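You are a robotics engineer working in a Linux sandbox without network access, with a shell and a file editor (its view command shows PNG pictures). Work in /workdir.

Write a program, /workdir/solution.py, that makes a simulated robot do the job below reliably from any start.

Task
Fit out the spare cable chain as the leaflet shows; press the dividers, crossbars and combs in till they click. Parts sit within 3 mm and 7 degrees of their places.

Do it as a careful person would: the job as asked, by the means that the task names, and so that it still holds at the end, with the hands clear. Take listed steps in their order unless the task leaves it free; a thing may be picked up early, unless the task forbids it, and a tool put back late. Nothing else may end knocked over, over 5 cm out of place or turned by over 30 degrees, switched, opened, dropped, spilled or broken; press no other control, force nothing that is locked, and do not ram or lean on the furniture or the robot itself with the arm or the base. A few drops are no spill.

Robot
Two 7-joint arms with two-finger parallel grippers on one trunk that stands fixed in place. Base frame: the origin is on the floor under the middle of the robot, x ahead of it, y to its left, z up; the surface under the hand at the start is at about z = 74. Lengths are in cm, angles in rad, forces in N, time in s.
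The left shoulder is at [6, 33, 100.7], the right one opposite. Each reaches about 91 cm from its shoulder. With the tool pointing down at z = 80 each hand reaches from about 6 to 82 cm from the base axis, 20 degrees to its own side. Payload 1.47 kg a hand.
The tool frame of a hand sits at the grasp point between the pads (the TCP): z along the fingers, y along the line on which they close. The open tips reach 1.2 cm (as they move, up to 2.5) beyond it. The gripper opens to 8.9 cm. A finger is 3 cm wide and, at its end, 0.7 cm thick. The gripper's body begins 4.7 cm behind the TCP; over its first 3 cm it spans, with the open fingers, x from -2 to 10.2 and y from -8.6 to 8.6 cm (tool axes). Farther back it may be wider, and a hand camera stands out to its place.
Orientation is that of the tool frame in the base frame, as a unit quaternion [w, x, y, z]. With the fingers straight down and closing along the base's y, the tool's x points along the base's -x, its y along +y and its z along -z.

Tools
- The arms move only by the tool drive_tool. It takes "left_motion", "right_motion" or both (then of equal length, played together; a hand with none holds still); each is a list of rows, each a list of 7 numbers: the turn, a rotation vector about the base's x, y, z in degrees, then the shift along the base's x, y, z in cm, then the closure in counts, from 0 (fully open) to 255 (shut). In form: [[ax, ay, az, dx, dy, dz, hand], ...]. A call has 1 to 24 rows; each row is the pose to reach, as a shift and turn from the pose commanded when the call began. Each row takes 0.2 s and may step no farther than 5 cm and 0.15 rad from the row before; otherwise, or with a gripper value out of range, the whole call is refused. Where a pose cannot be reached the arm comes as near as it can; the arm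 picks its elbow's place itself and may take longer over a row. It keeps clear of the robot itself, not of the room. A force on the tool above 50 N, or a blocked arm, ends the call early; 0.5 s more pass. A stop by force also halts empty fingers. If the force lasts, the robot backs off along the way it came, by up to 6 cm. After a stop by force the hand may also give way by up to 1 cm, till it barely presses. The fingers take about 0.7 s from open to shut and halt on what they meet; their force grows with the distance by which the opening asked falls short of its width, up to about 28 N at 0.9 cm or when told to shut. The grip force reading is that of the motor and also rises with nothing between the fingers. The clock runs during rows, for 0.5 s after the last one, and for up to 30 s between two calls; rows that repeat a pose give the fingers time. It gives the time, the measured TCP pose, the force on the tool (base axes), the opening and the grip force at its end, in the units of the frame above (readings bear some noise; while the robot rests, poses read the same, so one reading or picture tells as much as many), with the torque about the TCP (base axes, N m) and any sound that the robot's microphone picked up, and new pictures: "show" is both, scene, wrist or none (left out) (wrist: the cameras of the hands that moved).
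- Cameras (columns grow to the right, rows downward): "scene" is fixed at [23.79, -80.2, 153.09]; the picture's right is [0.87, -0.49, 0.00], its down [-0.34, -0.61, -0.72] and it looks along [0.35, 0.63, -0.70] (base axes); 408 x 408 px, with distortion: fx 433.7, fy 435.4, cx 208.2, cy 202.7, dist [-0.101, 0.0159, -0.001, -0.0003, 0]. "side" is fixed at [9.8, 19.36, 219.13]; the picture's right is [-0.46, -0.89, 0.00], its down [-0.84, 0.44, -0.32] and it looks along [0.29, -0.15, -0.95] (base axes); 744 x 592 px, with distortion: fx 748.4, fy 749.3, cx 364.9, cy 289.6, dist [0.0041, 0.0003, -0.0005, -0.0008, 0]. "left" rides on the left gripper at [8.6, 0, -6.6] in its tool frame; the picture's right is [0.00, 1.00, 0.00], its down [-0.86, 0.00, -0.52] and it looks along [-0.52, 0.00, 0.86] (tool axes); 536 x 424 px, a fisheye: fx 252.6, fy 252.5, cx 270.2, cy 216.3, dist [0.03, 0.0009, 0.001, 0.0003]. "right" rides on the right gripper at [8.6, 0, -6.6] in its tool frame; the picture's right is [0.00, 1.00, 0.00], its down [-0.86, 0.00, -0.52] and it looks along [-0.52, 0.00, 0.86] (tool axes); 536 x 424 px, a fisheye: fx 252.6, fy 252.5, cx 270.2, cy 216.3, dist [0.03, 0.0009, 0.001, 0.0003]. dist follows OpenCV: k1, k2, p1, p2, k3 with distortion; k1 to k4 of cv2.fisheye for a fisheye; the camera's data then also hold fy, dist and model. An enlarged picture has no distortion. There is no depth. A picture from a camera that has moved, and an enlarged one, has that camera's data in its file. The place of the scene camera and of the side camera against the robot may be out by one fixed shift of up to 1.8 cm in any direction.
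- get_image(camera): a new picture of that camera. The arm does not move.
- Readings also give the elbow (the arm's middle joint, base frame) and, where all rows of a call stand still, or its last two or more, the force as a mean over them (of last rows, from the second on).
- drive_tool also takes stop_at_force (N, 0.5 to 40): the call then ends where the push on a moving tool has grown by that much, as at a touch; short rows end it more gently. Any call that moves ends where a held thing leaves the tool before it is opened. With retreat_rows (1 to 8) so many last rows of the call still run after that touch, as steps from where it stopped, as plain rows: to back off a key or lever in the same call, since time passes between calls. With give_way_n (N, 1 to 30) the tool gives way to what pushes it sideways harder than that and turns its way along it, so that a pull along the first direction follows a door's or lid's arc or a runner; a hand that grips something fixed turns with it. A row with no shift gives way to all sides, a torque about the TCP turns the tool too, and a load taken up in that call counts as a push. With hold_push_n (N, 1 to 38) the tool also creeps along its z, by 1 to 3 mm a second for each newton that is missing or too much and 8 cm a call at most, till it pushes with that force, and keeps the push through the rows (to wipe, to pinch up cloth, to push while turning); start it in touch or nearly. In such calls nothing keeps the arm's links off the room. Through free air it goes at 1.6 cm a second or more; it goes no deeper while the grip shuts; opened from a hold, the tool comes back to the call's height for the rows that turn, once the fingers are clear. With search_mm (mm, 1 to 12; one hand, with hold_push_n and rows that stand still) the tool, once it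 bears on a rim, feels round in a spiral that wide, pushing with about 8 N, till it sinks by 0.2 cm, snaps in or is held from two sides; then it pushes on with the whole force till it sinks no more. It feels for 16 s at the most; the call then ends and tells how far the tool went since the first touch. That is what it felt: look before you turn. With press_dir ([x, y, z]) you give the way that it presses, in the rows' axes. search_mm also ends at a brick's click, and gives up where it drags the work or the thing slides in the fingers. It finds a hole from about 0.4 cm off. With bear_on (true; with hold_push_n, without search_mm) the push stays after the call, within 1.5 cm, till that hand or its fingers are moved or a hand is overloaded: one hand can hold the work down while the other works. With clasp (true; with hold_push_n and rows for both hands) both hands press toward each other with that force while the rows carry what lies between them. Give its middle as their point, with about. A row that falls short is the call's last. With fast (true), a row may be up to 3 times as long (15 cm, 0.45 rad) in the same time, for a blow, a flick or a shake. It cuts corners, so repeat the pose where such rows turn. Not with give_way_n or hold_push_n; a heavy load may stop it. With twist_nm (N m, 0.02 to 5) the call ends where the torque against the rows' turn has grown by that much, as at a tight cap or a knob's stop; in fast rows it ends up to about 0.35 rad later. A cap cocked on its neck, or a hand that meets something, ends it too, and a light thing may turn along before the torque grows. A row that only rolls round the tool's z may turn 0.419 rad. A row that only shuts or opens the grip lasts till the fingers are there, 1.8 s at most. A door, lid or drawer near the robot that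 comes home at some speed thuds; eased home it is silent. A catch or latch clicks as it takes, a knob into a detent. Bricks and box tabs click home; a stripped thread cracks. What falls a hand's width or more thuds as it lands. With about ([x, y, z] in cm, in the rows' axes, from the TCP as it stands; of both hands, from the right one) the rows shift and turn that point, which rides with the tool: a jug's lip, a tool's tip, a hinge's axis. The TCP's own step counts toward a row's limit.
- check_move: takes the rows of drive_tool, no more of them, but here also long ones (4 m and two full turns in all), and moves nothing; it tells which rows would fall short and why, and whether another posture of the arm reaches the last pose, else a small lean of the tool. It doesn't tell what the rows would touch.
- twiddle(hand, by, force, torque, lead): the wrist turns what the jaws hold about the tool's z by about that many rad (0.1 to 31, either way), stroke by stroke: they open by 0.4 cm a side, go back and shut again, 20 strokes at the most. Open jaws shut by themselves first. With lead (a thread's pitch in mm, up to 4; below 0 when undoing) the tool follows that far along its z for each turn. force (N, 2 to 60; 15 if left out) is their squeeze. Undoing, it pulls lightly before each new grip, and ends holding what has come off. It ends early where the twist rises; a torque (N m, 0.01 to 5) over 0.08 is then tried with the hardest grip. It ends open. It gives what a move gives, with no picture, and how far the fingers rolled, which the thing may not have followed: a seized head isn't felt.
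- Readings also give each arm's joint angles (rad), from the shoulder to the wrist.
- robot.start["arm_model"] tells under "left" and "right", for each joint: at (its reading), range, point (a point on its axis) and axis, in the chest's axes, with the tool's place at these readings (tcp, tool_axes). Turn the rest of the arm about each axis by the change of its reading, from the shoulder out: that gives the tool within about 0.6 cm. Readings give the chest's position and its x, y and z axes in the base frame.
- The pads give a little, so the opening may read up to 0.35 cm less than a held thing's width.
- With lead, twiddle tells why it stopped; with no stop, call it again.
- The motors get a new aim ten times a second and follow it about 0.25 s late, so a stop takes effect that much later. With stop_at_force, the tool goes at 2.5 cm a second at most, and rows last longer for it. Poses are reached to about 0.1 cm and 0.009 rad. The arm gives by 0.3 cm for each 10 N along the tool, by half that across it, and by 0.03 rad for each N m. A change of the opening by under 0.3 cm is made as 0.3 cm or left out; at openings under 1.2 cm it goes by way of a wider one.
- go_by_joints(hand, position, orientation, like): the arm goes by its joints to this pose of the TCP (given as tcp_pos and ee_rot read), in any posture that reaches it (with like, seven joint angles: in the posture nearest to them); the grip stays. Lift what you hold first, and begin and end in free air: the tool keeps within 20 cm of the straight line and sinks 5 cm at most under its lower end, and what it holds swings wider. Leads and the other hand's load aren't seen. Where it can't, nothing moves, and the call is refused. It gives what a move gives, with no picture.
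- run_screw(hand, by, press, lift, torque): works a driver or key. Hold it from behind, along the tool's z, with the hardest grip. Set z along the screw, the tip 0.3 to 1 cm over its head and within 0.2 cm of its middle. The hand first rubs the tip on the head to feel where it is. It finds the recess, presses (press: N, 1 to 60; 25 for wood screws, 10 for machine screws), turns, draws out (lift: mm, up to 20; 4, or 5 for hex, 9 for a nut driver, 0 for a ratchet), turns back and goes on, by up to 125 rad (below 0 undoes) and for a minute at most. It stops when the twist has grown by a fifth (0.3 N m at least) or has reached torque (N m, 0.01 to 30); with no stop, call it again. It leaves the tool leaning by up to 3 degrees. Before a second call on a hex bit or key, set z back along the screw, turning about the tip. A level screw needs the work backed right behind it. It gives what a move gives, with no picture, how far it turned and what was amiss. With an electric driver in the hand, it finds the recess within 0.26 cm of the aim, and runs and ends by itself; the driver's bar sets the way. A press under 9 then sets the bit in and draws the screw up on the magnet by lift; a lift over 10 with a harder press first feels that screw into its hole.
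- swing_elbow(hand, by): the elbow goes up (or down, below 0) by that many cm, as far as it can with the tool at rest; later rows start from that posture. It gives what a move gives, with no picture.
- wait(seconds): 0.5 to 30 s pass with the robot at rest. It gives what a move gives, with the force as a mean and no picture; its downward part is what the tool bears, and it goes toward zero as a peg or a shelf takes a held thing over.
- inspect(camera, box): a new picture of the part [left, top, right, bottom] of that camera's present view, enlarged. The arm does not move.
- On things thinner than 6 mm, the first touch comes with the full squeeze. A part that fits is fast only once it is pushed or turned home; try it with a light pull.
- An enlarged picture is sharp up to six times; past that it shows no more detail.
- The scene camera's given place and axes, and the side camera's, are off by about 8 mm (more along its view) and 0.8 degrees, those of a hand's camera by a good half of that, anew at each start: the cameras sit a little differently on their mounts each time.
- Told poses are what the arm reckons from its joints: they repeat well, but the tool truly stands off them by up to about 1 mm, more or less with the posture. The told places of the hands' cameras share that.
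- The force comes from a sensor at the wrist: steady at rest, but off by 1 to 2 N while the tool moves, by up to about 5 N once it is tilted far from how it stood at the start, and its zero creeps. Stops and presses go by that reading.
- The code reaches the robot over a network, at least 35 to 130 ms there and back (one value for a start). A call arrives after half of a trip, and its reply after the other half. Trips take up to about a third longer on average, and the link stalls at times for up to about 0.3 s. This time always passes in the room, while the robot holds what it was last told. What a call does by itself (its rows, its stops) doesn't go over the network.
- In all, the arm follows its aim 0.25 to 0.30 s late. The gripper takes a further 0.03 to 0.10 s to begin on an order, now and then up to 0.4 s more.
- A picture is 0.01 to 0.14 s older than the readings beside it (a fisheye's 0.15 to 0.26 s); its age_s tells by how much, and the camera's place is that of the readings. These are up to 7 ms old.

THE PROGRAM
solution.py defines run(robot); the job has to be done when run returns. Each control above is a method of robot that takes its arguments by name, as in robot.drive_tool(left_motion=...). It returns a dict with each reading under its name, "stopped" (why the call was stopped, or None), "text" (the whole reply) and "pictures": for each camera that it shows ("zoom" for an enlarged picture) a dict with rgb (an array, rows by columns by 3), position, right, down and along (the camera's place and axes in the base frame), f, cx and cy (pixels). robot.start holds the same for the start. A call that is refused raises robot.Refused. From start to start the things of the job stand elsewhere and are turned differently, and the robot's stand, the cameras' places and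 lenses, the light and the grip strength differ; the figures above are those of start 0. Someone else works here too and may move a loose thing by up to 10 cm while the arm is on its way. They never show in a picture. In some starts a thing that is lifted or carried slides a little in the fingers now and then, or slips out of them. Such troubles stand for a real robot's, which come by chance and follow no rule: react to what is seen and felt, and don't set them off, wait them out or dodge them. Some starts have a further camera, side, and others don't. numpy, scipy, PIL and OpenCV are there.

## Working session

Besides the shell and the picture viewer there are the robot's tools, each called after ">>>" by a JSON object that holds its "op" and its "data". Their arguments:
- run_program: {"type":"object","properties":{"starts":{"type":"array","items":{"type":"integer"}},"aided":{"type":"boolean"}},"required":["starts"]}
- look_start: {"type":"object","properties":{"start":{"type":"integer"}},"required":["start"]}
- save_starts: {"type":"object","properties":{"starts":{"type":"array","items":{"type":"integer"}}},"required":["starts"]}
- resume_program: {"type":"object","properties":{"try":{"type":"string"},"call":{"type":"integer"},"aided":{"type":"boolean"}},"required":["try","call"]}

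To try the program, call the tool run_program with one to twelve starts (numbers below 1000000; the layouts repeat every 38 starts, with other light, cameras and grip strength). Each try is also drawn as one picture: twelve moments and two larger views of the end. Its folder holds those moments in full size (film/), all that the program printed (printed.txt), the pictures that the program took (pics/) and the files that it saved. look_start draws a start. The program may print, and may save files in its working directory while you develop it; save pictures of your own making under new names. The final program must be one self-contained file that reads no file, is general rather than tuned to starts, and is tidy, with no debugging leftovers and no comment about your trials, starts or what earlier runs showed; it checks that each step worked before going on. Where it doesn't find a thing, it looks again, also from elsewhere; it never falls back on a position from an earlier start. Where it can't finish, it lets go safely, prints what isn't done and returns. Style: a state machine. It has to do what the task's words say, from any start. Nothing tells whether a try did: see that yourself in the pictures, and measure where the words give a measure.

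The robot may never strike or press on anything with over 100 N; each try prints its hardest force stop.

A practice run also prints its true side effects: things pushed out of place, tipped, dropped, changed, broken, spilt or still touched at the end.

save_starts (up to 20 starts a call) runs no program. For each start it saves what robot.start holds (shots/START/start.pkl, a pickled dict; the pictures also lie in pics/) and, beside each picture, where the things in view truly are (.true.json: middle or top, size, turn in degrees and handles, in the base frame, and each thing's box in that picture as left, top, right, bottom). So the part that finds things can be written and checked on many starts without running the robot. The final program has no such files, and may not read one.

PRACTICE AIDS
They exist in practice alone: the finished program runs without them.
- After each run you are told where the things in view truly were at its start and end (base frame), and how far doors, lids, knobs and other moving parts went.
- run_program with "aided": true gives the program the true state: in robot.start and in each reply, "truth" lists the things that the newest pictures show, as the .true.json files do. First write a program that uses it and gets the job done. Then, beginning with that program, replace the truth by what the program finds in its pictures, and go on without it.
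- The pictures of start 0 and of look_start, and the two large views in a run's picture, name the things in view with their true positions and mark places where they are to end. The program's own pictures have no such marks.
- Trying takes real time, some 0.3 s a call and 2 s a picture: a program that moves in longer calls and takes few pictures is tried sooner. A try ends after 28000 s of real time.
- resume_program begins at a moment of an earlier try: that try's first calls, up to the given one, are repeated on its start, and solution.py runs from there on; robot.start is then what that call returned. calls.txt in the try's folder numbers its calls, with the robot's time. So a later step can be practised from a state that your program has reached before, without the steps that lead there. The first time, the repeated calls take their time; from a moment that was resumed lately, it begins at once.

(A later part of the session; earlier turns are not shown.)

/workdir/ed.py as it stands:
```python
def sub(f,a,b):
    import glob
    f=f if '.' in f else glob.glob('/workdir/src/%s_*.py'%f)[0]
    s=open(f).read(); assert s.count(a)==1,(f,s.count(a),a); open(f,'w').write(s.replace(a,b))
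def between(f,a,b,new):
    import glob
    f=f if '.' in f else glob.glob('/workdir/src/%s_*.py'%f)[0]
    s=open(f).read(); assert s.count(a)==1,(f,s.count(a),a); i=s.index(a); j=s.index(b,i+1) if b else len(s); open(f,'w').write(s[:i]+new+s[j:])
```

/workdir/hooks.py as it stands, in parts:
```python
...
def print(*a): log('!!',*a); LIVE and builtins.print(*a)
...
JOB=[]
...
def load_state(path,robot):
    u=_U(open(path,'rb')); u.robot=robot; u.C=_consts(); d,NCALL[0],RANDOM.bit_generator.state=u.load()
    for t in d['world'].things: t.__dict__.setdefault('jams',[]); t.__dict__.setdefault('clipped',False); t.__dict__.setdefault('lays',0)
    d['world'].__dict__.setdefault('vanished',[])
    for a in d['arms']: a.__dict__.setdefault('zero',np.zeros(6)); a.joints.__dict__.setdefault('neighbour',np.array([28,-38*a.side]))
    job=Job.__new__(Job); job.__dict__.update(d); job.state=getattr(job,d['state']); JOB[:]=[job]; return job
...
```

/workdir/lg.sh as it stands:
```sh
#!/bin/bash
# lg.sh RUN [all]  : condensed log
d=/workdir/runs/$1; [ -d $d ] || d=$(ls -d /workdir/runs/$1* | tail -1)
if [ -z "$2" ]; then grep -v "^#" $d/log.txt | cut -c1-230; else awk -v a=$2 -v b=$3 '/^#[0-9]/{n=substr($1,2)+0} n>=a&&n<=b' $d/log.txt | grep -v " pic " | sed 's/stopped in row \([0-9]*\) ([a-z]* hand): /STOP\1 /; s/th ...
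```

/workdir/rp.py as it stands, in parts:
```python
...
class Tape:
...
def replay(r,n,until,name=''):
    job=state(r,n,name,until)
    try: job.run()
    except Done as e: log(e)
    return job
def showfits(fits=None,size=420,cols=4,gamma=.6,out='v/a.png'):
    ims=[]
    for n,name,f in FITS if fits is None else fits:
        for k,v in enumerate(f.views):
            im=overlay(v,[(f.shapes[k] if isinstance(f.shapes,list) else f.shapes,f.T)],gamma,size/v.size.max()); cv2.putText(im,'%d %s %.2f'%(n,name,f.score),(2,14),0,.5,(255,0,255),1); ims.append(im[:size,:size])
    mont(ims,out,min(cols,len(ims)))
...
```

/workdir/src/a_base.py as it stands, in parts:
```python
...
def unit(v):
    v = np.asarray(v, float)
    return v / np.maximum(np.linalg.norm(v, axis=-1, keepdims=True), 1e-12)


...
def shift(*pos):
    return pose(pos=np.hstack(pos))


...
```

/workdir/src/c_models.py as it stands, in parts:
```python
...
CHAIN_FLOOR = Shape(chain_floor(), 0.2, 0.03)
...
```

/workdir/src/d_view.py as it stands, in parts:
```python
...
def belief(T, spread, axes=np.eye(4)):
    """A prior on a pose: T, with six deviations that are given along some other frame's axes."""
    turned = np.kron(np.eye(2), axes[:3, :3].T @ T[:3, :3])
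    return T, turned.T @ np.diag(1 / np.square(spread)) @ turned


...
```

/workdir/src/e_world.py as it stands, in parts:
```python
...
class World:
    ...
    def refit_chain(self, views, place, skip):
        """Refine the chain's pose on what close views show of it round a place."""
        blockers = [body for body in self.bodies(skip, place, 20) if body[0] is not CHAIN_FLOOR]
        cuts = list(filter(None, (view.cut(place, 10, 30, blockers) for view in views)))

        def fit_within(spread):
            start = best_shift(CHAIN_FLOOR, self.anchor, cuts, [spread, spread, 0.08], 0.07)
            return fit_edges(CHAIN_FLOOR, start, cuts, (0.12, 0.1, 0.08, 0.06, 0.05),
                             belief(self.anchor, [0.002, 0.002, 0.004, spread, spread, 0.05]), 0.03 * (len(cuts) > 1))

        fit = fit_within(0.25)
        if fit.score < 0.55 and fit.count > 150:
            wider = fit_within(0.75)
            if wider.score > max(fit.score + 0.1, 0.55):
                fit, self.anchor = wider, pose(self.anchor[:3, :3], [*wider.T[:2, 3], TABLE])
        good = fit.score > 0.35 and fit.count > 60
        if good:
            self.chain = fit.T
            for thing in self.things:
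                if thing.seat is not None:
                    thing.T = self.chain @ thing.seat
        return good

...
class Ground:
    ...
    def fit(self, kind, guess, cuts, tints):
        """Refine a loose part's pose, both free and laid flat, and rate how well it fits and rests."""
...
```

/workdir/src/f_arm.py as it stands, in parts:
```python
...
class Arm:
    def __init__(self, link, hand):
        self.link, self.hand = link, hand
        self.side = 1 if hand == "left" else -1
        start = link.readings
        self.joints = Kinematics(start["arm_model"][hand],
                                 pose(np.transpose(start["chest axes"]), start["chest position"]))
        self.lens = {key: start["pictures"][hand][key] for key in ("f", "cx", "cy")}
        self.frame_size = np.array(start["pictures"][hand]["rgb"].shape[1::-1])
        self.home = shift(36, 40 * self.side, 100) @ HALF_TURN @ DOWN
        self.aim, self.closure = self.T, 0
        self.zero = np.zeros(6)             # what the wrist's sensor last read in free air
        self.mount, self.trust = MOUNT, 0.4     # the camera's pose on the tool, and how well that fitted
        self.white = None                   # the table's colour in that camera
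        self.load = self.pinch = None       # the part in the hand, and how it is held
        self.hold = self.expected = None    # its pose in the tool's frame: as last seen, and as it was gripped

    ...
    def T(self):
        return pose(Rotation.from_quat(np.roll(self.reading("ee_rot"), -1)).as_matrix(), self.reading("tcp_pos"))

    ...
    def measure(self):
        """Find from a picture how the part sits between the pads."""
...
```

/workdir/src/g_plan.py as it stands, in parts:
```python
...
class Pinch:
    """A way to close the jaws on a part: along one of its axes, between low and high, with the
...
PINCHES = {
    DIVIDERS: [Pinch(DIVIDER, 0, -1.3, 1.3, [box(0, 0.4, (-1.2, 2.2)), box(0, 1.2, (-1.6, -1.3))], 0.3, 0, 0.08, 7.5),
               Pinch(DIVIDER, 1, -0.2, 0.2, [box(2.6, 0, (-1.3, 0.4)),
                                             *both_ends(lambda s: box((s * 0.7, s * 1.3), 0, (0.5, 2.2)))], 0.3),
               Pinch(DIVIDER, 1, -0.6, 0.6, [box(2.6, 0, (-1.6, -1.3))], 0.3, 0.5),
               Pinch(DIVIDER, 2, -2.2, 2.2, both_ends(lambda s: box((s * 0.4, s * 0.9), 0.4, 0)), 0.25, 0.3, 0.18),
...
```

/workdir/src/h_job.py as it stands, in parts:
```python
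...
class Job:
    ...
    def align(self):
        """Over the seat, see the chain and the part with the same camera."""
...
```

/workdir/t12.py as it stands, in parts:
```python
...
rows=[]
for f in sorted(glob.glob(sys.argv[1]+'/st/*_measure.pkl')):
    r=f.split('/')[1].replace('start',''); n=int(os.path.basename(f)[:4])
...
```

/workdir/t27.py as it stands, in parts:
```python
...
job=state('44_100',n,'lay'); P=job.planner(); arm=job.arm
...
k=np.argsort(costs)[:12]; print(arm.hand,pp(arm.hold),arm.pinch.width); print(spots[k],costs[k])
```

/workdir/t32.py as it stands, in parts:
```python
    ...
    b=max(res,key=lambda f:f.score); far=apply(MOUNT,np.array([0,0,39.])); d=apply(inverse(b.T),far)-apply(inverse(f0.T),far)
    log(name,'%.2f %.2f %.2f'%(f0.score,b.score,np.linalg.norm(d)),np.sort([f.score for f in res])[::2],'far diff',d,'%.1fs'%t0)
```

```bash
cd /workdir && ./lg.sh 047_start127 325 400 | cut -c1-200
```

```text
#325 443 drive l 3  [74.77, 0.29, 89.11] F [-0.3, -0.1, 0.5] w 0.0 22.8 
#326 444 drive l 1  [74.74, 0.21, 88.97] F [-0.2, -0.3, 0.3] w 0.0 22.9 
#327 446 go_by l 0  [36.03, 40.03, 100.04] F [0.0, 0.0, 0.5] w 0.0 22.4 
#328 449 go_by r 0  [70.43, 1.65, 92.28] F [-0.4, 0.0, 1.2] w 0.0 20.7 
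#329 450 drive r 1  [70.42, 1.62, 92.3] F [-0.2, 0.2, 1.0] w 0.0 20.9 
#332 452 drive r 3  [70.47, -7.31, 92.27] F [-0.6, 0.7, 0.8] w 0.0 21.5 
#333 453 drive r 1  [70.66, -7.54, 92.38] F [0.0, 0.7, 0.6] w 0.0 20.9 
    relocate True 0.79 d[ 0.46 -0.27  0.  ] r[ 0.  -0.   3.4] at [78.05 -2.74 74.46] tilt 97  (1.9s)
== decide divider call 335 cpu 86 setbacks 1.5
    pick right pass pinch0 cost 8.0 gap 0.8 tilt 22 bite 0.63 (0.9s)
== pick divider call 335 cpu 87 setbacks 1.5
#336 459 go_by r 0  [75.97, -5.37, 89.03] F [-0.2, 0.5, 0.5] w 0.0 20.6 
#337 461 drive r 2  [75.96, -5.36, 89.02] F [-0.2, 0.6, 0.4] w 3.39 0.0 
#338 462 drive r 2  [76.7, -5.05, 85.21] F [-0.2, 0.5, 1.2] w 3.39 0.0 
    verify 0.85 n230 d[ 0.07  0.01 -0.  ] r[ 0.  -0.2  0.5]  (0.0s)
#341 464 drive r 2  [77.86, -3.13, 79.68] F [-0.1, 0.6, 0.5] w 3.39 0.0 
#342 466 drive r 10 {sf: 5} [78.43, -2.13, 76.86] F [0.2, 0.5, 0.7] w 3.39 0.0 
#343 468 drive r 2  [78.43, -2.13, 76.89] F [-0.3, 0.2, 1.7] w 2.61 27.9 
#344 470 drive r 8 {sf: 12} [78.49, -2.22, 80.89] F [-0.4, 0.6, 0.4] w 2.61 27.7 
#345 472 drive r 3  [75.4, -3.43, 88.96] F [0.1, 0.5, 0.6] w 2.61 27.6 
== measure divider call 345 cpu 87 setbacks 1.5
    see 0.63 n202 d[-0.   -0.03  0.  ] r[-0.1  0.  -0. ] hold [-1.52  0.01  1.98]  (0.2s)
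== hand_over divider call 347 cpu 87 setbacks 1.5
#- go_by_joints REFUSED go_by_joints was refused: it found no way there; nothing moved
#348 478 go_by r 0  [45.3, -1.41, 92.76] F [-0.5, 0.8, 1.0] w 2.61 27.6 
#349 479 go_by r 0  [40.05, -2.24, 91.7] F [-1.0, 1.0, 0.7] w 2.61 28.0 
    see 0.74 n202 d[ 0.02 -0.03  0.01] r[ 0.8  0.6 -0.1] hold [-1.5   0.    1.99]  (0.2s)
#352 481 drive l 2  [36.04, 39.98, 100.04] F [0.4, -0.2, 0.4] w 1.4 0.0 
#353 485 go_by l 0  [45.34, 14.13, 97.08] F [0.7, -0.3, 0.8] w 1.4 0.0 
#354 486 drive l 3  [43.99, 4.94, 96.27] F [0.8, -0.3, 1.1] w 1.4 0.0 
#357 488 drive l 1  [42.71, 3.76, 95.39] F [0.3, -0.5, 0.4] w 1.4 0.0 
#358 491 drive l 10 {sf: 5} [40.68, 1.84, 94.28] F [0.6, -0.3, 0.9] w 1.4 0.0 
#359 492 drive l 2  [40.64, 1.86, 94.27] F [0.3, 0.1, 0.8] w 0.39 26.1 
#360 493 drive r 2  [40.1, -2.26, 91.72] F [-0.4, 0.4, 1.5] w 3.63 0.1 
#361 494 drive r 2  [44.08, -5.99, 94.04] F [-0.8, 1.1, 1.1] w 3.63 0.1 
#362 495 drive r 3  [44.09, -14.01, 93.98] F [-0.7, 0.5, 1.0] w 3.63 0.0 
#363 498 go_by r 0  [35.99, -40.05, 99.99] F [-0.3, 0.7, 0.7] w 3.63 0.1 
== measure divider call 363 cpu 88 setbacks 1.5
    see 0.37 n11 d[ 0. -0.  0.] r[-0. -0.  0.] hold [-1.2  -0.    3.08]  (0.2s)
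!! measure: the divider is not seen in the hand
== recover divider call 365 cpu 88 setbacks 2.5
#366 500 drive l 2  [40.64, 1.85, 94.26] F [0.5, -0.3, 0.9] w 0.39 25.7 
== measure divider call 366 cpu 88 setbacks 2.5
    see 0.38 n11 d[ 0. -0.  0.] r[-0. -0.  0.] hold [-1.2  -0.    3.08]  (0.2s)
!! measure: the divider is not seen in the hand
== recover divider call 368 cpu 88 setbacks 3.5
#369 502 drive l 2  [40.64, 1.85, 94.26] F [0.5, -0.4, 0.8] w 0.39 26.0 
== measure divider call 369 cpu 88 setbacks 3.5
    see 0.35 n11 d[ 0. -0.  0.] r[-0.  -0.1  0. ] hold [-1.2  -0.    3.08]  (0.2s)
!! measure: the divider is not seen in the hand
== recover divider call 371 cpu 88 setbacks 4.5
#372 505 drive l 2  [40.64, 1.85, 94.26] F [0.5, -0.3, 1.0] w 0.39 26.6 
== lay divider call 372 cpu 88 setbacks 4.5
!! lay: no place to lay the divider down
== recover divider call 372 cpu 88 setbacks 5.5
#373 506 drive l 2  [40.65, 1.85, 94.26] F [0.6, -0.6, 0.8] w 0.39 26.3 
== lay divider call 373 cpu 88 setbacks 5.5
!! lay: no place to lay the divider down
== recover divider call 373 cpu 88 setbacks 6.5
#374 507 drive l 2  [40.64, 1.85, 94.26] F [0.5, -0.5, 0.9] w 0.39 25.8 
== put_down divider call 374 cpu 88 setbacks 6.5
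#375 512 drive l 24 {sf: 4} [40.69, 1.85, 84.71] F [0.4, -0.5, 0.8] w 0.39 26.0 
#376 515 drive l 24 {sf: 4} [40.63, 1.84, 80.54] F [0.4, -0.6, 0.9] w 0.39 25.9 STOP13 force
#377 516 drive l 2  [40.64, 1.86, 80.55] F [0.7, -0.1, 0.7] w 1.4 0.0 
#378 518 drive l 2  [40.62, 1.83, 84.58] F [0.8, -0.3, 0.8] w 1.4 0.0 
== locate divider call 378 cpu 89 setbacks 6.5
#379 519 drive l 2  [40.61, 1.89, 89.02] F [0.6, -0.2, 0.6] w 1.4 0.0 
#380 522 go_by l 0  [36.0, 40.05, 100.04] F [0.2, -0.2, 0.4] w 1.4 0.0 
#381 524 go_by r 0  [31.12, -2.1, 94.23] F [-0.3, 0.6, 0.5] w 3.63 0.0 
#382 525 drive r 1  [31.14, -2.13, 94.24] F [0.1, 0.9, 1.0] w 3.63 0.0 
#385 527 drive r 3  [37.55, -8.48, 94.23] F [-0.1, 0.8, 0.6] w 3.63 0.0 
    relocate True 0.60 d[-0.77 -0.96 -0.22] r[ 30.9 -26.   -3.8] at [38.29 -0.92 76.18] tilt 2  (2.2s)
== decide divider call 387 cpu 91 setbacks 6.5
    pick right set pinch1 cost 0.9 gap 1.3 tilt 2 bite 2.58 (8.0s)
== pick divider call 387 cpu 99 setbacks 6.5
#388 540 go_by r 0  [37.92, -1.13, 89.02] F [-0.6, 0.5, 1.0] w 3.63 0.1 
#389 542 drive r 2  [37.93, -1.14, 89.03] F [-0.6, 0.7, 0.9] w 1.72 0.0 
#390 542 drive r 1  [37.93, -1.18, 87.17] F [-0.4, 0.3, 0.6] w 1.72 0.1 
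    verify 0.81 n238 d[-0.11 -0.05  0.  ] r[-0.2  0.1 -0. ]  (0.0s)
#393 544 drive r 2  [38.04, -1.04, 81.17] F [-0.5, 0.6, 0.7] w 1.72 0.1 
#394 547 drive r 11 {sf: 5} [38.12, -1.06, 78.17] F [-0.6, 0.7, 0.7] w 1.72 0.1 
#395 548 drive r 2  [38.12, -1.06, 78.18] F [-0.5, 0.5, 0.7] w 0.39 26.2 
#396 551 drive r 8 {sf: 12} [38.15, -1.06, 82.2] F [-0.2, 0.8, 0.4] w 0.39 26.2 
#397 552 drive r 2  [38.14, -1.09, 89.02] F [-0.3, 0.8, 0.5] w 0.39 25.5 
== measure divider call 397 cpu 99 setbacks 6.5
    see 0.62 n66 d[-0.01  0.04 -0.01] r[ 0.1 -0.4 -0.1] hold [0.01 0.   1.98]  (0.1s)
== carry divider call 399 cpu 99 setbacks 6.5
#400 555 go_by r 0  [54.74, -6.13, 89.0] F [0.1, 0.7, 0.6] w 0.39 25.7 
== align divider call 400 cpu 99 setbacks 6.5
```

```bash
cd /workdir && ./lg.sh 047_start131 883 990 | cut -c1-250 | grep -v "go_by\|^== \(rec\|meas\|carry\)"; ./lg.sh 047_start124 | grep -B12 -A12 "comb does not" | cut -c1-170
```

```text
== align comb call 883 cpu 146 setbacks 1.5
#884 1119 drive l 1  [61.49, 33.64, 87.01] F [0.5, 0.6, 1.0] w 1.2 27.7 
    refit_chain True 0.66 n328 moved [ 0.1  -0.01 -0.01] now [61.54 14.91 73.98] r[-0.  0.  0.] (0.1s)
    see 0.75 n200 d[ 0.  -0.   0.1] r[-0.3 -0.   0.1] hold [ 0.   -0.    2.91]  (0.2s)
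#888 1121 drive l 2  [61.58, 33.66, 82.53] F [0.6, 0.3, 1.0] w 1.2 28.0 
    refit_chain True 0.70 n287 moved [ 0.14 -0.01 -0.01] now [61.66 14.91 73.98] r[-0.  0. -0.] (0.1s)
== insert comb call 890 cpu 146 setbacks 1.5
#891 1123 drive l 1  [61.65, 33.57, 80.37] F [0.5, 0.4, 0.7] w 1.2 28.1 
#892 1125 drive l 11 {sf: 5} [61.65, 33.66, 80.13] F [0.5, 0.5, 1.4] w 1.2 27.9 STOP6 force
#893 1126 drive l 1  [61.58, 33.65, 80.13] F [1.9, 1.1, 6.2] w 1.2 28.2 
#894 1127 drive l 1  [61.59, 33.66, 80.12] F [0.9, 0.0, 7.9] w 1.2 27.4 
#895 1128 drive l 1  [61.58, 33.66, 80.13] F [2.1, 0.4, 8.6] w 1.2 27.7 
#896 1144 drive l 1 {'hold_push_n': 8, 'search_mm': 5, 'press_dir': [0, 0, -1]} [61.84, 33.51, 79.91] F [2.7, 11.4, 6.4] w 1.2 27.8  the left tool went since the first touch: [0.24, -0.13, -0.19]
#897 1145 drive l 1  [61.85, 33.55, 79.92] F [0.3, 2.6, 1.9] w 1.2 27.9 
#898 1146 drive l 1  [61.82, 33.48, 80.2] F [0.4, 3.4, 0.7] w 1.2 28.0 
#899 1147 drive l 1  [61.93, 33.38, 80.5] F [0.4, 0.2, 0.7] w 1.2 27.9 
!! insert: the comb does not go in
#900 1148 drive l 2  [61.89, 33.5, 80.51] F [0.3, 0.2, 0.8] w 1.2 27.6 
#901 1149 drive l 2  [61.93, 33.32, 82.49] F [0.6, 0.4, 0.8] w 1.2 27.4 
#902 1150 drive l 2  [61.94, 33.39, 88.99] F [0.4, 0.7, 0.8] w 1.2 28.0 
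    see 0.72 n203 d[ 0.   -0.01  0.  ] r[-0.  -0.   0.1] hold [ 0.   -0.01  2.81]  (0.2s)
== align comb call 905 cpu 147 setbacks 2.5
#906 1153 drive l 1  [61.7, 33.62, 86.94] F [0.7, 1.0, 0.8] w 1.2 27.9 
    refit_chain True 0.74 n328 moved [-0.02  0.03 -0.01] now [61.64 14.94 73.97] r[-0. -0. -0.] (0.1s)
    see 0.73 n205 d[-0.   -0.01  0.  ] r[-0.   0.   0.1] hold [-0.   -0.01  2.81]  (0.2s)
#910 1155 drive l 2  [61.67, 33.66, 82.39] F [0.6, 0.5, 0.9] w 1.2 27.7 
    refit_chain True 0.70 n259 moved [-0.23 -0.01  0.  ] now [61.43 14.93 73.98] r[-0.  0.  0.] (0.1s)
== insert comb call 912 cpu 147 setbacks 2.5
#913 1157 drive l 1  [61.43, 33.68, 80.28] F [0.4, -0.4, 0.8] w 1.2 27.9 
#914 1159 drive l 11 {sf: 5} [61.47, 33.66, 80.06] F [0.7, 0.4, 1.2] w 1.2 28.8 STOP6 force
#915 1160 drive l 1  [61.37, 33.68, 80.08] F [2.5, 0.0, 6.1] w 1.2 27.8 
#916 1160 drive l 1  [61.38, 33.68, 80.07] F [1.6, -0.1, 7.7] w 1.2 27.3 
#917 1161 drive l 1  [61.37, 33.67, 80.07] F [3.4, -1.2, 7.7] w 1.2 28.2 
#918 1178 drive l 1 {'hold_push_n': 8, 'search_mm': 5, 'press_dir': [0, 0, -1]} [61.83, 33.46, 79.94] F [0.8, 13.3, 8.4] w 1.2 27.9  the left tool went since the first touch: [0.48, -0.22, -0.13]
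#919 1179 drive l 1  [61.84, 33.59, 79.9] F [-0.6, 1.8, 2.7] w 1.2 27.3 
#920 1180 drive l 1  [61.87, 33.6, 79.92] F [-2.1, 0.7, 2.4] w 1.2 27.9 
#921 1180 drive l 1  [61.93, 33.56, 80.26] F [-0.1, 0.3, 0.9] w 1.2 28.1 
!! insert: the comb does not go in
#922 1182 drive l 2  [61.93, 33.56, 80.27] F [0.1, 1.0, 0.6] w 1.2 27.8 
#923 1183 drive l 3  [61.89, 33.59, 82.24] F [0.5, 0.6, 0.8] w 1.2 27.7 
#924 1184 drive l 2  [61.85, 33.6, 88.97] F [0.5, 0.2, 0.6] w 1.2 28.3 
    see 0.72 n205 d[ 0. -0.  0.] r[-0.1  0.   0.1] hold [ 0.   -0.    2.81]  (0.2s)
== align comb call 927 cpu 148 setbacks 3.5
#928 1187 drive l 1  [61.43, 33.58, 86.87] F [0.4, 0.7, 0.7] w 1.2 27.7 
    refit_chain True 0.68 n328 moved [ 0.02 -0.02  0.01] now [61.46 14.91 73.98] r[-0. -0.  0.] (0.1s)
    see 0.70 n206 d[ 0. -0.  0.] r[-0.   0.   0.1] hold [ 0.   -0.    2.81]  (0.2s)
#932 1189 drive l 2  [61.47, 33.58, 82.48] F [0.7, 0.0, 0.8] w 1.2 27.9 
#933 1190 drive l 1  [61.38, 33.69, 82.31] F [0.4, 0.6, 0.8] w 1.2 28.1 
    refit_chain True 0.67 n290 moved [ 0.2   0.01 -0.01] now [61.63 14.92 73.97] r[-0.  0. -0.] (0.1s)
== insert comb call 935 cpu 148 setbacks 3.5
#936 1192 drive l 1  [61.69, 33.68, 80.27] F [0.4, -0.1, 1.1] w 1.2 28.0 
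#937 1194 drive l 11 {sf: 5} [61.68, 33.68, 80.03] F [0.9, 0.3, 1.0] w 1.2 27.8 STOP6 force
#938 1195 drive l 1  [61.56, 33.67, 80.02] F [2.7, -0.1, 5.9] w 1.2 27.8 
#939 1196 drive l 1  [61.55, 33.68, 80.02] F [3.4, -0.4, 6.5] w 1.2 27.9 
#940 1196 drive l 1  [61.57, 33.65, 80.01] F [2.8, -0.6, 8.5] w 1.2 28.0 
#941 1213 drive l 1 {'hold_push_n': 8, 'search_mm': 5, 'press_dir': [0, 0, -1]} [61.71, 33.67, 79.72] F [2.0, 0.0, 4.4] w 1.2 27.7  the left tool went since the first touch: [0.12, 0.0, -0.29]
#942 1214 drive l 1  [61.57, 33.68, 80.12] F [3.6, -0.3, 1.2] w 1.2 28.0 
#943 1215 drive l 1  [61.53, 33.69, 80.15] F [0.8, 0.2, 1.7] w 1.2 27.2 
!! insert: the comb does not go in
#944 1216 drive l 2  [61.54, 33.69, 80.15] F [0.1, 0.4, 1.1] w 1.2 28.6 
#945 1217 drive l 2  [61.59, 33.66, 82.1] F [0.5, 0.4, 0.5] w 1.2 28.0 
#946 1218 drive l 2  [61.57, 33.73, 89.02] F [0.6, 0.7, 0.5] w 1.2 27.9 
== lay comb call 946 cpu 148 setbacks 4.5
!! lay: no place to lay the comb down
#947 1219 drive l 2  [61.59, 33.69, 89.01] F [0.3, 0.6, 0.3] w 1.2 28.1 
== lay comb call 947 cpu 148 setbacks 5.5
!! lay: no place to lay the comb down
#948 1220 drive l 2  [61.59, 33.69, 89.02] F [0.4, 0.6, 0.5] w 1.2 28.3 
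== put_down comb call 948 cpu 148 setbacks 6.5
#949 1225 drive l 24 {sf: 4} [61.63, 33.67, 79.72] F [1.1, -0.2, 0.9] w 1.2 27.9 STOP24 force
#950 1227 drive l 2  [61.59, 33.71, 79.67] F [0.4, 0.2, 0.8] w 2.24 0.1 
#951 1228 drive l 2  [61.58, 33.7, 83.68] F [0.6, 0.4, 0.2] w 2.24 0.0 
== locate comb call 951 cpu 148 setbacks 6.5
#952 1229 drive l 2  [61.59, 33.72, 89.02] F [0.7, 0.7, 0.3] w 2.24 0.1 
#954 1232 drive l 1  [54.83, 37.7, 94.12] F [0.1, 0.4, 0.6] w 2.24 0.1 
#957 1235 drive l 3  [54.75, 28.93, 94.15] F [0.6, 0.5, 0.6] w 2.24 0.0 
#958 1236 drive l 1  [54.93, 28.68, 94.0] F [0.6, 0.6, 0.6] w 2.24 0.0 
    refit_chain True 0.72 n670 moved [-0.24  0.01  0.  ] now [61.42 14.93 73.97] r[-0.  -0.   0.1] (0.1s)
    relocate True 0.72 d[-0.27 -0.   -0.53] r[ -2.   -0.4 179.8] at [61.42 33.68 76.59] tilt 0  (1.5s)
== decide comb call 960 cpu 150 setbacks 6.5
    pick left set pinch0 cost 0.8 gap 1.3 tilt 0 bite 2.58 (0.7s)
== pick comb call 960 cpu 151 setbacks 6.5
#962 1242 drive l 2  [61.42, 33.63, 88.99] F [0.7, 0.4, 1.0] w 2.55 0.0 
#963 1243 drive l 1  [61.44, 33.62, 87.38] F [0.6, 0.7, 0.8] w 2.55 0.1 
    verify 0.89 n233 d[0.05 0.   0.06] r[ 0.2  0.  -0. ]  (0.1s)
#966 1245 drive l 2  [61.47, 33.64, 81.4] F [0.6, 0.6, 1.1] w 2.55 0.1 
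#967 1248 drive l 10 {sf: 5} [61.48, 33.66, 78.34] F [0.5, 0.9, 0.9] w 2.55 0.0 
#968 1249 drive l 2  [61.48, 33.67, 78.34] F [0.6, 1.0, 0.9] w 1.2 28.3 
#969 1251 drive l 8 {sf: 12} [61.51, 33.67, 82.41] F [0.7, 0.5, 0.2] w 1.2 28.0 
#970 1252 drive l 2  [61.42, 33.68, 88.99] F [0.7, 0.5, 0.0] w 1.2 28.0 
    see 0.92 n194 d[0.03 0.01 0.02] r[-0.2 -0.  -0.1] hold [ 0.03 -0.01  1.7 ]  (0.1s)
== align comb call 973 cpu 151 setbacks 6.5
#974 1256 drive l 1  [61.44, 33.71, 85.82] F [0.5, 0.8, 0.3] w 1.2 27.9 
    refit_chain True 0.72 n325 moved [ 0.01 -0.01  0.  ] now [61.42 14.92 73.98] r[-0. -0.  0.] (0.1s)
    see 0.90 n195 d[0.03 0.01 0.02] r[-0.3  0.  -0.1] hold [ 0.02 -0.01  1.7 ]  (0.1s)
#978 1258 drive l 2  [61.41, 33.69, 81.34] F [0.5, 0.4, 0.4] w 1.2 28.2 
    refit_chain True 0.72 n269 moved [ 0.02  0.   -0.  ] now [61.44 14.93 73.98] r[-0.  0. -0.] (0.1s)
== insert comb call 980 cpu 152 setbacks 6.5
#981 1261 drive l 1  [61.35, 33.65, 79.04] F [0.4, 0.5, 0.4] w 1.2 28.1 
#982 1262 drive l 1  [61.47, 33.67, 79.18] F [0.4, 0.5, 0.4] w 1.2 27.5 
#983 1264 drive l 11 {sf: 5} [61.49, 33.66, 78.35] F [0.8, 0.6, 0.6] w 1.2 27.6 STOP10 force
== press comb call 983 cpu 152 setbacks 6.5
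#984 1265 drive l 1  [61.42, 33.65, 78.36] F [2.3, 1.1, 4.9] w 1.2 27.5 
#985 1266 drive l 1  [61.43, 33.66, 78.35] F [3.3, 0.4, 9.8] w 1.2 28.7 
#986 1267 drive l 1  [61.42, 33.65, 78.35] F [6.6, 0.2, 12.2] w 1.2 27.7 
#987 1268 drive l 1  [61.47, 33.67, 78.26] F [9.0, 0.7, 15.1] w 1.2 27.0  heard: snap
#988 1268 drive l 1  [61.47, 33.67, 78.26] F [0.8, 0.6, 1.0] w 1.2 27.9 
== let_go comb call 988 cpu 152 setbacks 6.5
#989 1270 drive l 2  [61.57, 33.69, 78.24] F [0.5, 0.7, 0.9] w 1.85 0.1 
#990 1271 drive l 3  [61.4, 33.67, 80.73] F [0.7, 0.4, 0.5] w 1.85 0.0 
== measure comb call 826 cpu 91 setbacks 1.5
    see 0.87 n226 d[ 0.01 -0.03  0.02] r[-0.3 -0.1 -0. ] hold [-3.48 -0.    2.29]  (0.1s)
== hand_over comb call 828 cpu 91 setbacks 1.5
    see 0.89 n227 d[ 0.   -0.02  0.02] r[-0.3 -0.1 -0.1] hold [-3.49  0.    2.29]  (0.1s)
== measure comb call 843 cpu 92 setbacks 1.5
    see 0.87 n196 d[-0.02 -0.01  0.  ] r[-0.   0.1 -0. ] hold [-0.47 -0.01  2.11]  (0.1s)
== carry comb call 845 cpu 92 setbacks 1.5
== align comb call 846 cpu 92 setbacks 1.5
    refit_chain True 0.75 n308 moved [0.12 0.01 0.01] now [56.49 -0.01 74.  ] r[ 0.  -0.  -0.1] (0.1s)
    see 0.82 n201 d[ 0.   -0.03  0.16] r[-0.3  1.8  0.2] hold [-0.45 -0.03  2.27]  (0.2s)
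    refit_chain True 0.77 n248 moved [ 0.02 -0.01 -0.03] now [56.5  -0.01 73.98] r[ 0. -0. -0.] (0.1s)
== insert comb call 853 cpu 93 setbacks 1.5
!! insert: the comb does not go in
== recover comb call 862 cpu 93 setbacks 2.5
== measure comb call 865 cpu 93 setbacks 2.5
    see 0.82 n202 d[-0.01  0.01  0.01] r[ 0.   0.  -0.2] hold [-0.45 -0.02  2.27]  (0.1s)
== carry comb call 867 cpu 93 setbacks 2.5
== align comb call 868 cpu 93 setbacks 2.5
    refit_chain True 0.74 n323 moved [-0.02  0.03 -0.  ] now [56.48  0.02 73.98] r[ 0. -0. -0.] (0.1s)
    see 0.81 n207 d[-0.01  0.01  0.01] r[ 0.1  0.  -0.2] hold [-0.45 -0.02  2.27]  (0.1s)
    refit_chain True 0.77 n248 moved [-0.   -0.05  0.01] now [56.49 -0.03 73.99] r[ 0.  -0.  -0.1] (0.1s)
== insert comb call 875 cpu 93 setbacks 2.5
== press comb call 877 cpu 93 setbacks 2.5
== let_go comb call 882 cpu 93 setbacks 2.5
== check comb call 885 cpu 93 setbacks 2.5
```

```bash
cd /workdir && python - <<'E'
exec(open('rp.py').read())
_f=fit_edges
def fit_edges(s,*a):
    r=_f(s,*a)
    if s is CHAIN_FLOOR: FITS.append((NCALL[0],'%.2f %.2f'%tuple(r.T[:2,3]),r))
    return r
def keep(*a): pass
replay('47_126',161,169,'align')
replay('47_131',883,890,'align')
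replay('47_131',905,912,'align')
showfits(size=400)
E
```

```text
== align divider call 161 cpu 0 setbacks 0
#162 207 drive l 1  [63.95, 10.88, 87.21] F [0.1, 0.2, 0.1] w 0.4 25.6 
#164 pic left [157, 90, 376, 310]
    refit_chain True 0.53 n311 moved [ 0.13 -0.28 -0.01] now [62.4   4.74 73.99] r[-0.   0.   0.1] (0.3s)
#165 pic left [200, 200, 335, 335]
    see 0.72 n82 d[-0.   -0.03  0.1 ] r[-0.  -0.1 -0. ] hold [-0.3  -0.03  2.82]  (0.3s)
#166 210 drive l 2  [64.1, 11.02, 82.64] F [-0.2, 0.3, 0.6] w 0.4 25.9 
#167 211 drive l 1  [64.06, 10.78, 82.78] F [-0.3, 0.0, 0.3] w 0.4 25.9 
#169 pic left [134, 97, 399, 363]
    refit_chain True 0.54 n312 moved [ 0.01  0.06 -0.  ] now [62.41  4.8  73.99] r[-0.   0.   0.1] (0.2s)
== insert divider call 169 cpu 1 setbacks 0
end of tape
== align comb call 883 cpu 1 setbacks 1.5
#884 1119 drive l 1  [61.49, 33.64, 87.01] F [0.5, 0.6, 1.0] w 1.2 27.7 
#886 pic left [167, 88, 383, 304]
    refit_chain True 0.66 n328 moved [ 0.1  -0.01 -0.01] now [61.55 14.91 73.98] r[-0.  0.  0.] (0.1s)
#887 pic left [173, 158, 381, 366]
    see 0.75 n200 d[ 0.  -0.   0.1] r[-0.3 -0.   0.1] hold [ 0.   -0.    2.91]  (0.4s)
#888 1121 drive l 2  [61.58, 33.66, 82.53] F [0.6, 0.3, 1.0] w 1.2 28.0 
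#890 pic left [146, 98, 406, 358]
    refit_chain True 0.70 n287 moved [ 0.14 -0.01 -0.01] now [61.67 14.9  73.98] r[-0.  0. -0.] (0.1s)
== insert comb call 890 cpu 2 setbacks 1.5
end of tape
== align comb call 905 cpu 2 setbacks 2.5
#906 1153 drive l 1  [61.7, 33.62, 86.94] F [0.7, 1.0, 0.8] w 1.2 27.9 
#908 pic left [166, 88, 382, 304]
    refit_chain True 0.74 n328 moved [-0.02  0.03 -0.01] now [61.65 14.94 73.97] r[-0. -0. -0.] (0.1s)
#909 pic left [173, 158, 382, 367]
    see 0.73 n205 d[-0.   -0.01  0.  ] r[-0.   0.   0.1] hold [-0.   -0.01  2.81]  (0.2s)
#910 1155 drive l 2  [61.67, 33.66, 82.39] F [0.6, 0.5, 0.9] w 1.2 27.7 
#912 pic left [144, 98, 406, 360]
    refit_chain True 0.70 n259 moved [-0.23 -0.01  0.  ] now [61.43 14.93 73.98] r[-0.  0.  0.] (0.1s)
== insert comb call 912 cpu 2 setbacks 2.5
end of tape
```

View /workdir/v/a.png

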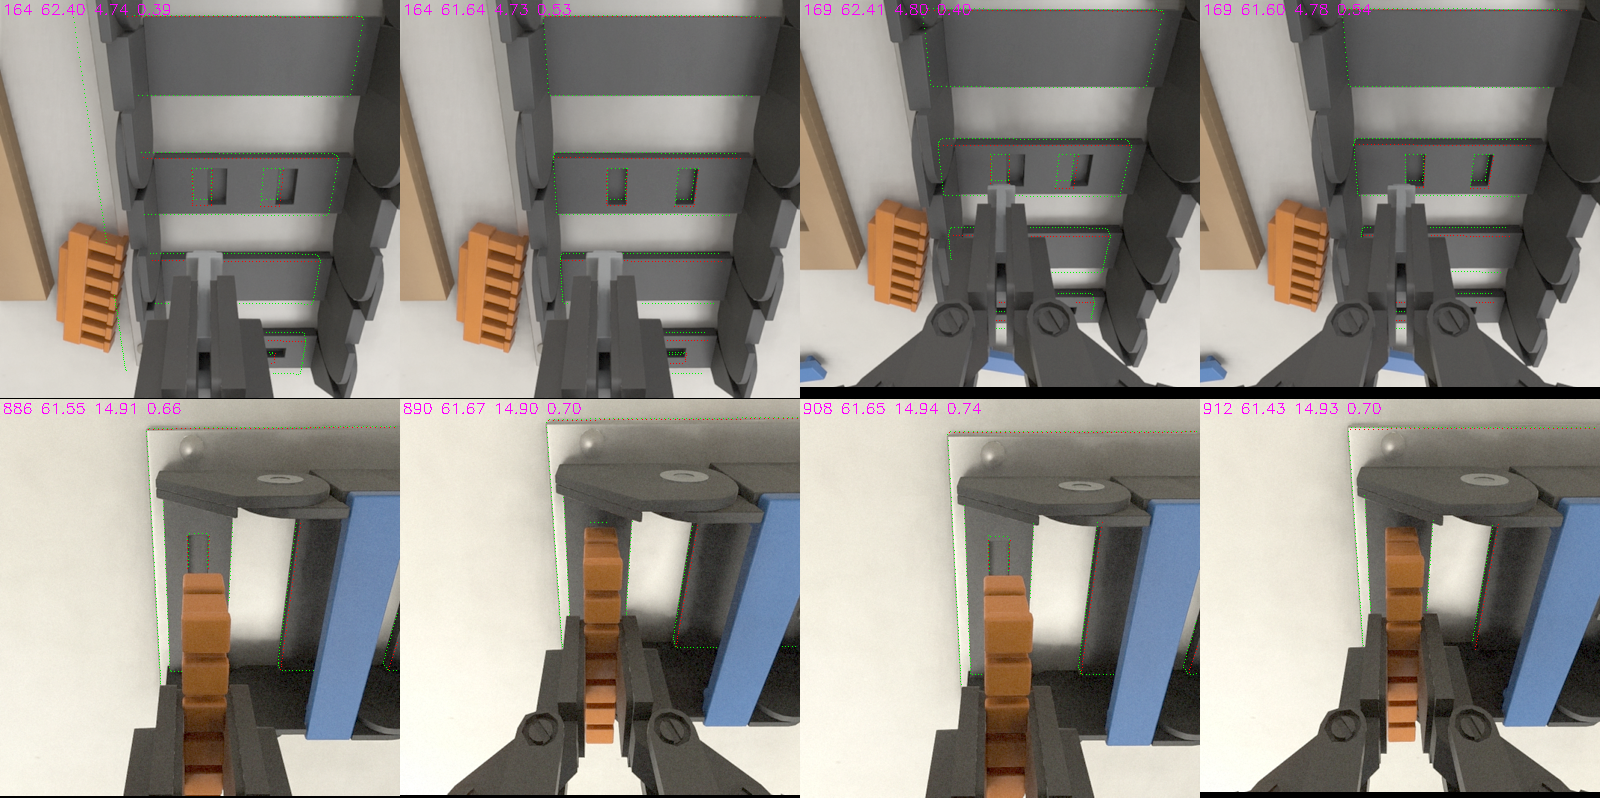

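```bash
cd /workdir && python - <<'E'
exec(open('ed.py').read())
sub('e','max(fit.score + 0.1, 0.55)','max(fit.score + 0.1, 0.48)')
exec(open('rp.py').read())
_see0=Pinch.see; ARGS=[]
def see(self,view,hold,c): ARGS.append((self,view,hold,c)); return _see0(self,view,hold,c)
Pinch.see=see
def log(*a): pass
replay('47_131',879,881,'measure'); replay('47_131',883,890,'align'); replay('47_131',905,912,'align'); replay('47_124',846,853,'align')
F=[f for f in FITS if f[1]=='see']; out=[]
for (p,v,h,c),f in zip(ARGS,F):
    sight=unit(h[:3,3]-v.eye); builtins.print('expected',h[:3,3]); res=[]
    for s in np.arange(-.6,.61,.1):
        g=shift(s*sight)@f[2].T
        r=_fe(p.shape,g,[v],np.geomspace(0.15,0.03,5),belief(g,[.01,.01,.01,.03,.03,.03]),0.008); r.views=[v]; r.shapes=p.shape; res.append(r)
        builtins.print('  %.1f'%s,r.T[:3,3],'%.2f'%r.score)
    out+= [f,(f[0],'alt',max(res,key=lambda r:r.score))]
showfits(out,size=400)
E
```

```text
expected [-0.   -0.    2.81]
  -0.6 [ 0.38 -0.01  2.45] 0.57
  -0.5 [ 0.31 -0.02  2.52] 0.58
  -0.4 [ 0.25 -0.02  2.6 ] 0.58
  -0.3 [ 0.19 -0.02  2.68] 0.62
  -0.2 [ 0.12 -0.01  2.76] 0.75
  -0.1 [ 0.04 -0.01  2.83] 0.89
  -0.0 [-0.02 -0.01  2.89] 0.90
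  0.1 [-0.08 -0.    2.96] 0.85
  0.2 [-0.15  0.    3.04] 0.72
  0.3 [-0.22  0.    3.11] 0.62
  0.4 [-0.28  0.01  3.19] 0.59
  0.5 [-0.35  0.01  3.27] 0.57
  0.6 [-0.42  0.01  3.34] 0.61
expected [-0.   -0.    2.81]
  -0.6 [ 0.4  -0.01  2.47] 0.65
  -0.5 [ 0.34 -0.02  2.54] 0.64
  -0.4 [ 0.28 -0.01  2.62] 0.63
  -0.3 [ 0.21 -0.01  2.69] 0.61
  -0.2 [ 0.14 -0.01  2.77] 0.63
  -0.1 [ 0.08 -0.01  2.84] 0.66
  -0.0 [ 0.01 -0.01  2.91] 0.70
  0.1 [-0.06 -0.    2.99] 0.72
  0.2 [-0.13  0.    3.06] 0.66
  0.3 [-0.2   0.    3.13] 0.71
  0.4 [-0.26  0.01  3.21] 0.73
  0.5 [-0.32  0.02  3.28] 0.70
  0.6 [-0.4   0.02  3.35] 0.65
expected [-0.   -0.    2.81]
  -0.6 [ 0.4  -0.02  2.36] 0.61
  -0.5 [ 0.32 -0.02  2.43] 0.62
  -0.4 [ 0.27 -0.02  2.51] 0.58
  -0.3 [ 0.2  -0.02  2.59] 0.58
  -0.2 [ 0.13 -0.02  2.66] 0.57
  -0.1 [ 0.06 -0.02  2.74] 0.66
  -0.0 [-0.   -0.01  2.81] 0.69
  0.1 [-0.07 -0.    2.89] 0.67
  0.2 [-0.14 -0.    2.95] 0.67
  0.3 [-0.21  0.    3.03] 0.68
  0.4 [-0.27  0.    3.11] 0.68
  0.5 [-0.34  0.01  3.18] 0.65
  0.6 [-0.41  0.02  3.25] 0.68
expected [-0.45 -0.    2.11]
  -0.6 [-0.01 -0.04  1.86] 0.65
  -0.5 [-0.08 -0.04  1.92] 0.64
  -0.4 [-0.16 -0.04  1.99] 0.66
  -0.3 [-0.23 -0.04  2.06] 0.67
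  -0.2 [-0.3  -0.04  2.13] 0.69
  -0.1 [-0.38 -0.04  2.2 ] 0.75
  -0.0 [-0.44 -0.03  2.27] 0.80
  0.1 [-0.51 -0.03  2.34] 0.75
  0.2 [-0.59 -0.02  2.4 ] 0.72
  0.3 [-0.66 -0.01  2.47] 0.68
  0.4 [-0.73 -0.01  2.54] 0.65
  0.5 [-0.8  -0.    2.62] 0.72
  0.6 [-0.87 -0.    2.69] 0.73
```

View /workdir/v/a.png

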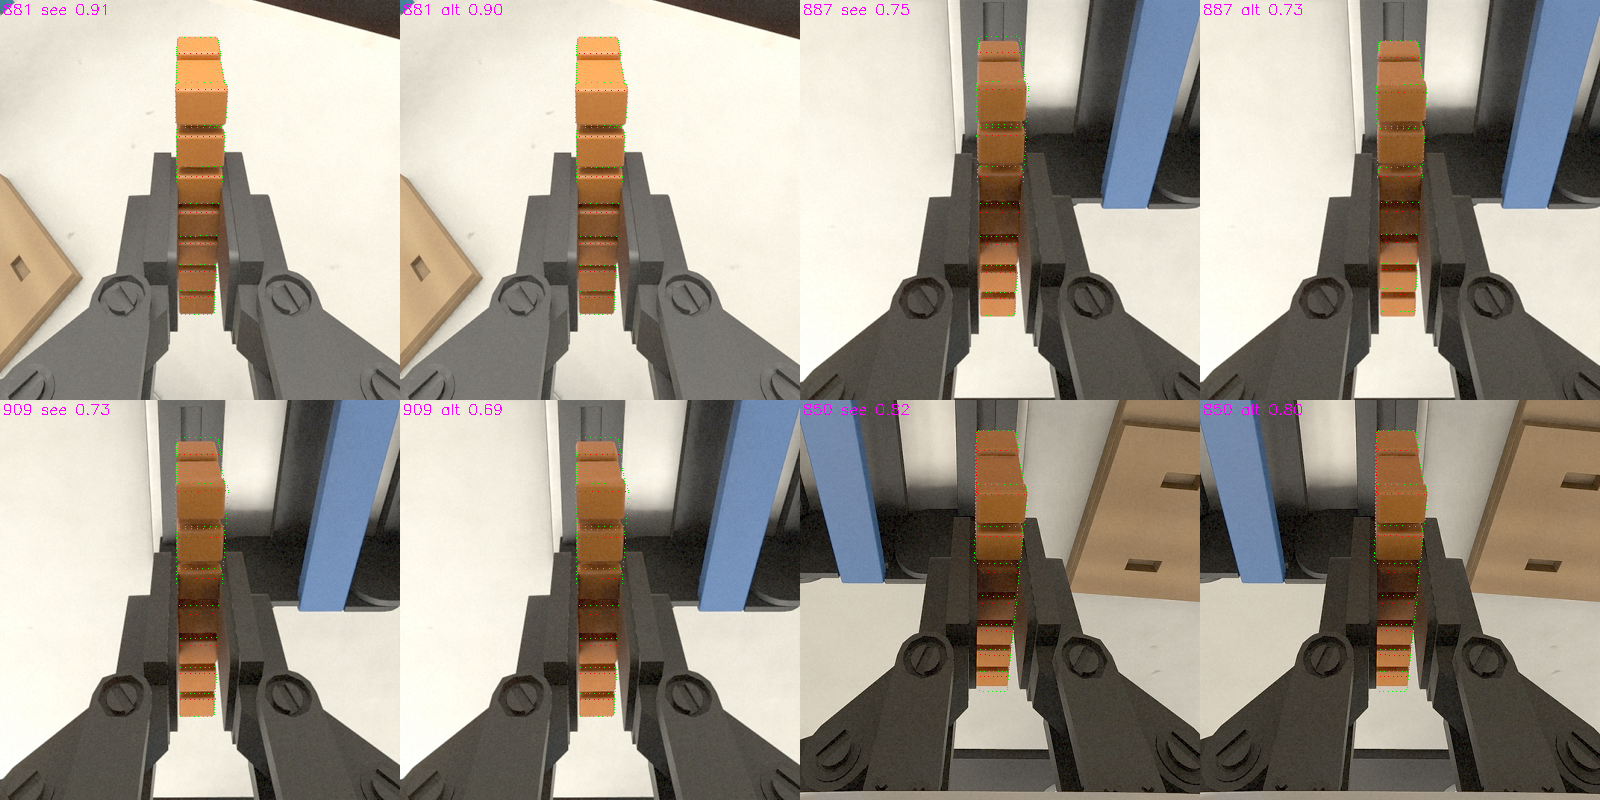

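```bash
cd /workdir && cat > t34.py <<'E'
# collect all in-hand views of some runs
exec(open('rp.py').read())
_see0=Pinch.see; ALL=[]
def see(self,view,hold,c):
    r=_see0(self,view,hold,c); k=JOB[0].thing.kind
    ALL.append((CUR,NCALL[0],k.name,PINCHES[k].index(self),cv2.imencode('.png',view.rgb)[1],view.f,view.centre,view.T,view.white,hold,r.T,r.score,r.count)); return r
Pinch.see=see
def log(*a): pass
for d in sys.argv[2:]:
    CUR=os.path.basename(d); T=tape(CUR[:3]+'_'+CUR.split('start')[1])
    tape0=tape; tape=lambda r:T
    for f in sorted(glob.glob(d+'/st/*_align.pkl')+glob.glob(d+'/st/*_measure.pkl')):
        n=int(os.path.basename(f)[:4]); job=load_state(f,Tape('',n,n+8))
        World.refit_chain=lambda *a:True
        try: job.arm.measure() if 'measure' in f else job.align()
        except (Done,Setback): pass
    tape=tape0
pickle.dump(ALL,open(sys.argv[1],'wb')); builtins.print(len(ALL))
E
time (python t34.py hs0.pkl runs/047_start* & python t34.py hs1.pkl runs/046_start* runs/039_start10[0-5]; wait); ls -la hs*.pkl
```

```text
Still running in the background as job /tmp/bash_jobs.1000/59957c9355b8 (pid 13317).
```

```bash
cd /workdir; ps aux | grep t34 | head; cat /tmp/bash_jobs.1000/59957c9355b8/std*; ls -la hs*.pkl; free -m
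```

```text
agent    13385  0.0  0.0   4320  2644 ?        S    04:16   0:00 grep t34
bash: line 383: 13322 Killed                     python t34.py hs1.pkl runs/046_start* runs/039_start10[0-5]
               total        used        free      shared  buff/cache   available
Mem:            3984        2171        1863          13         147        1813
Swap:              0           0           0ls: cannot access 'hs*.pkl': No such file or directory
```

```bash
cd /workdir && pkill -f t34.py; sed -i 's/^def log(\*a): pass/def log(*a): pass\ndef keep(*a): pass/' t34.py && time (timeout 500 python t34.py hs0.pkl runs/047_start* & timeout 500 python t34.py hs1.pkl runs/046_start* ; wait); ls -la hs*.pkl
```

```text
430
462
-rw-r--r-- 1 agent agent 157494466 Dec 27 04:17 hs0.pkl
-rw-r--r-- 1 agent agent 165513421 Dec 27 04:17 hs1.pkl
real	1m25.473s
user	2m30.167s
sys	0m2.471s
```

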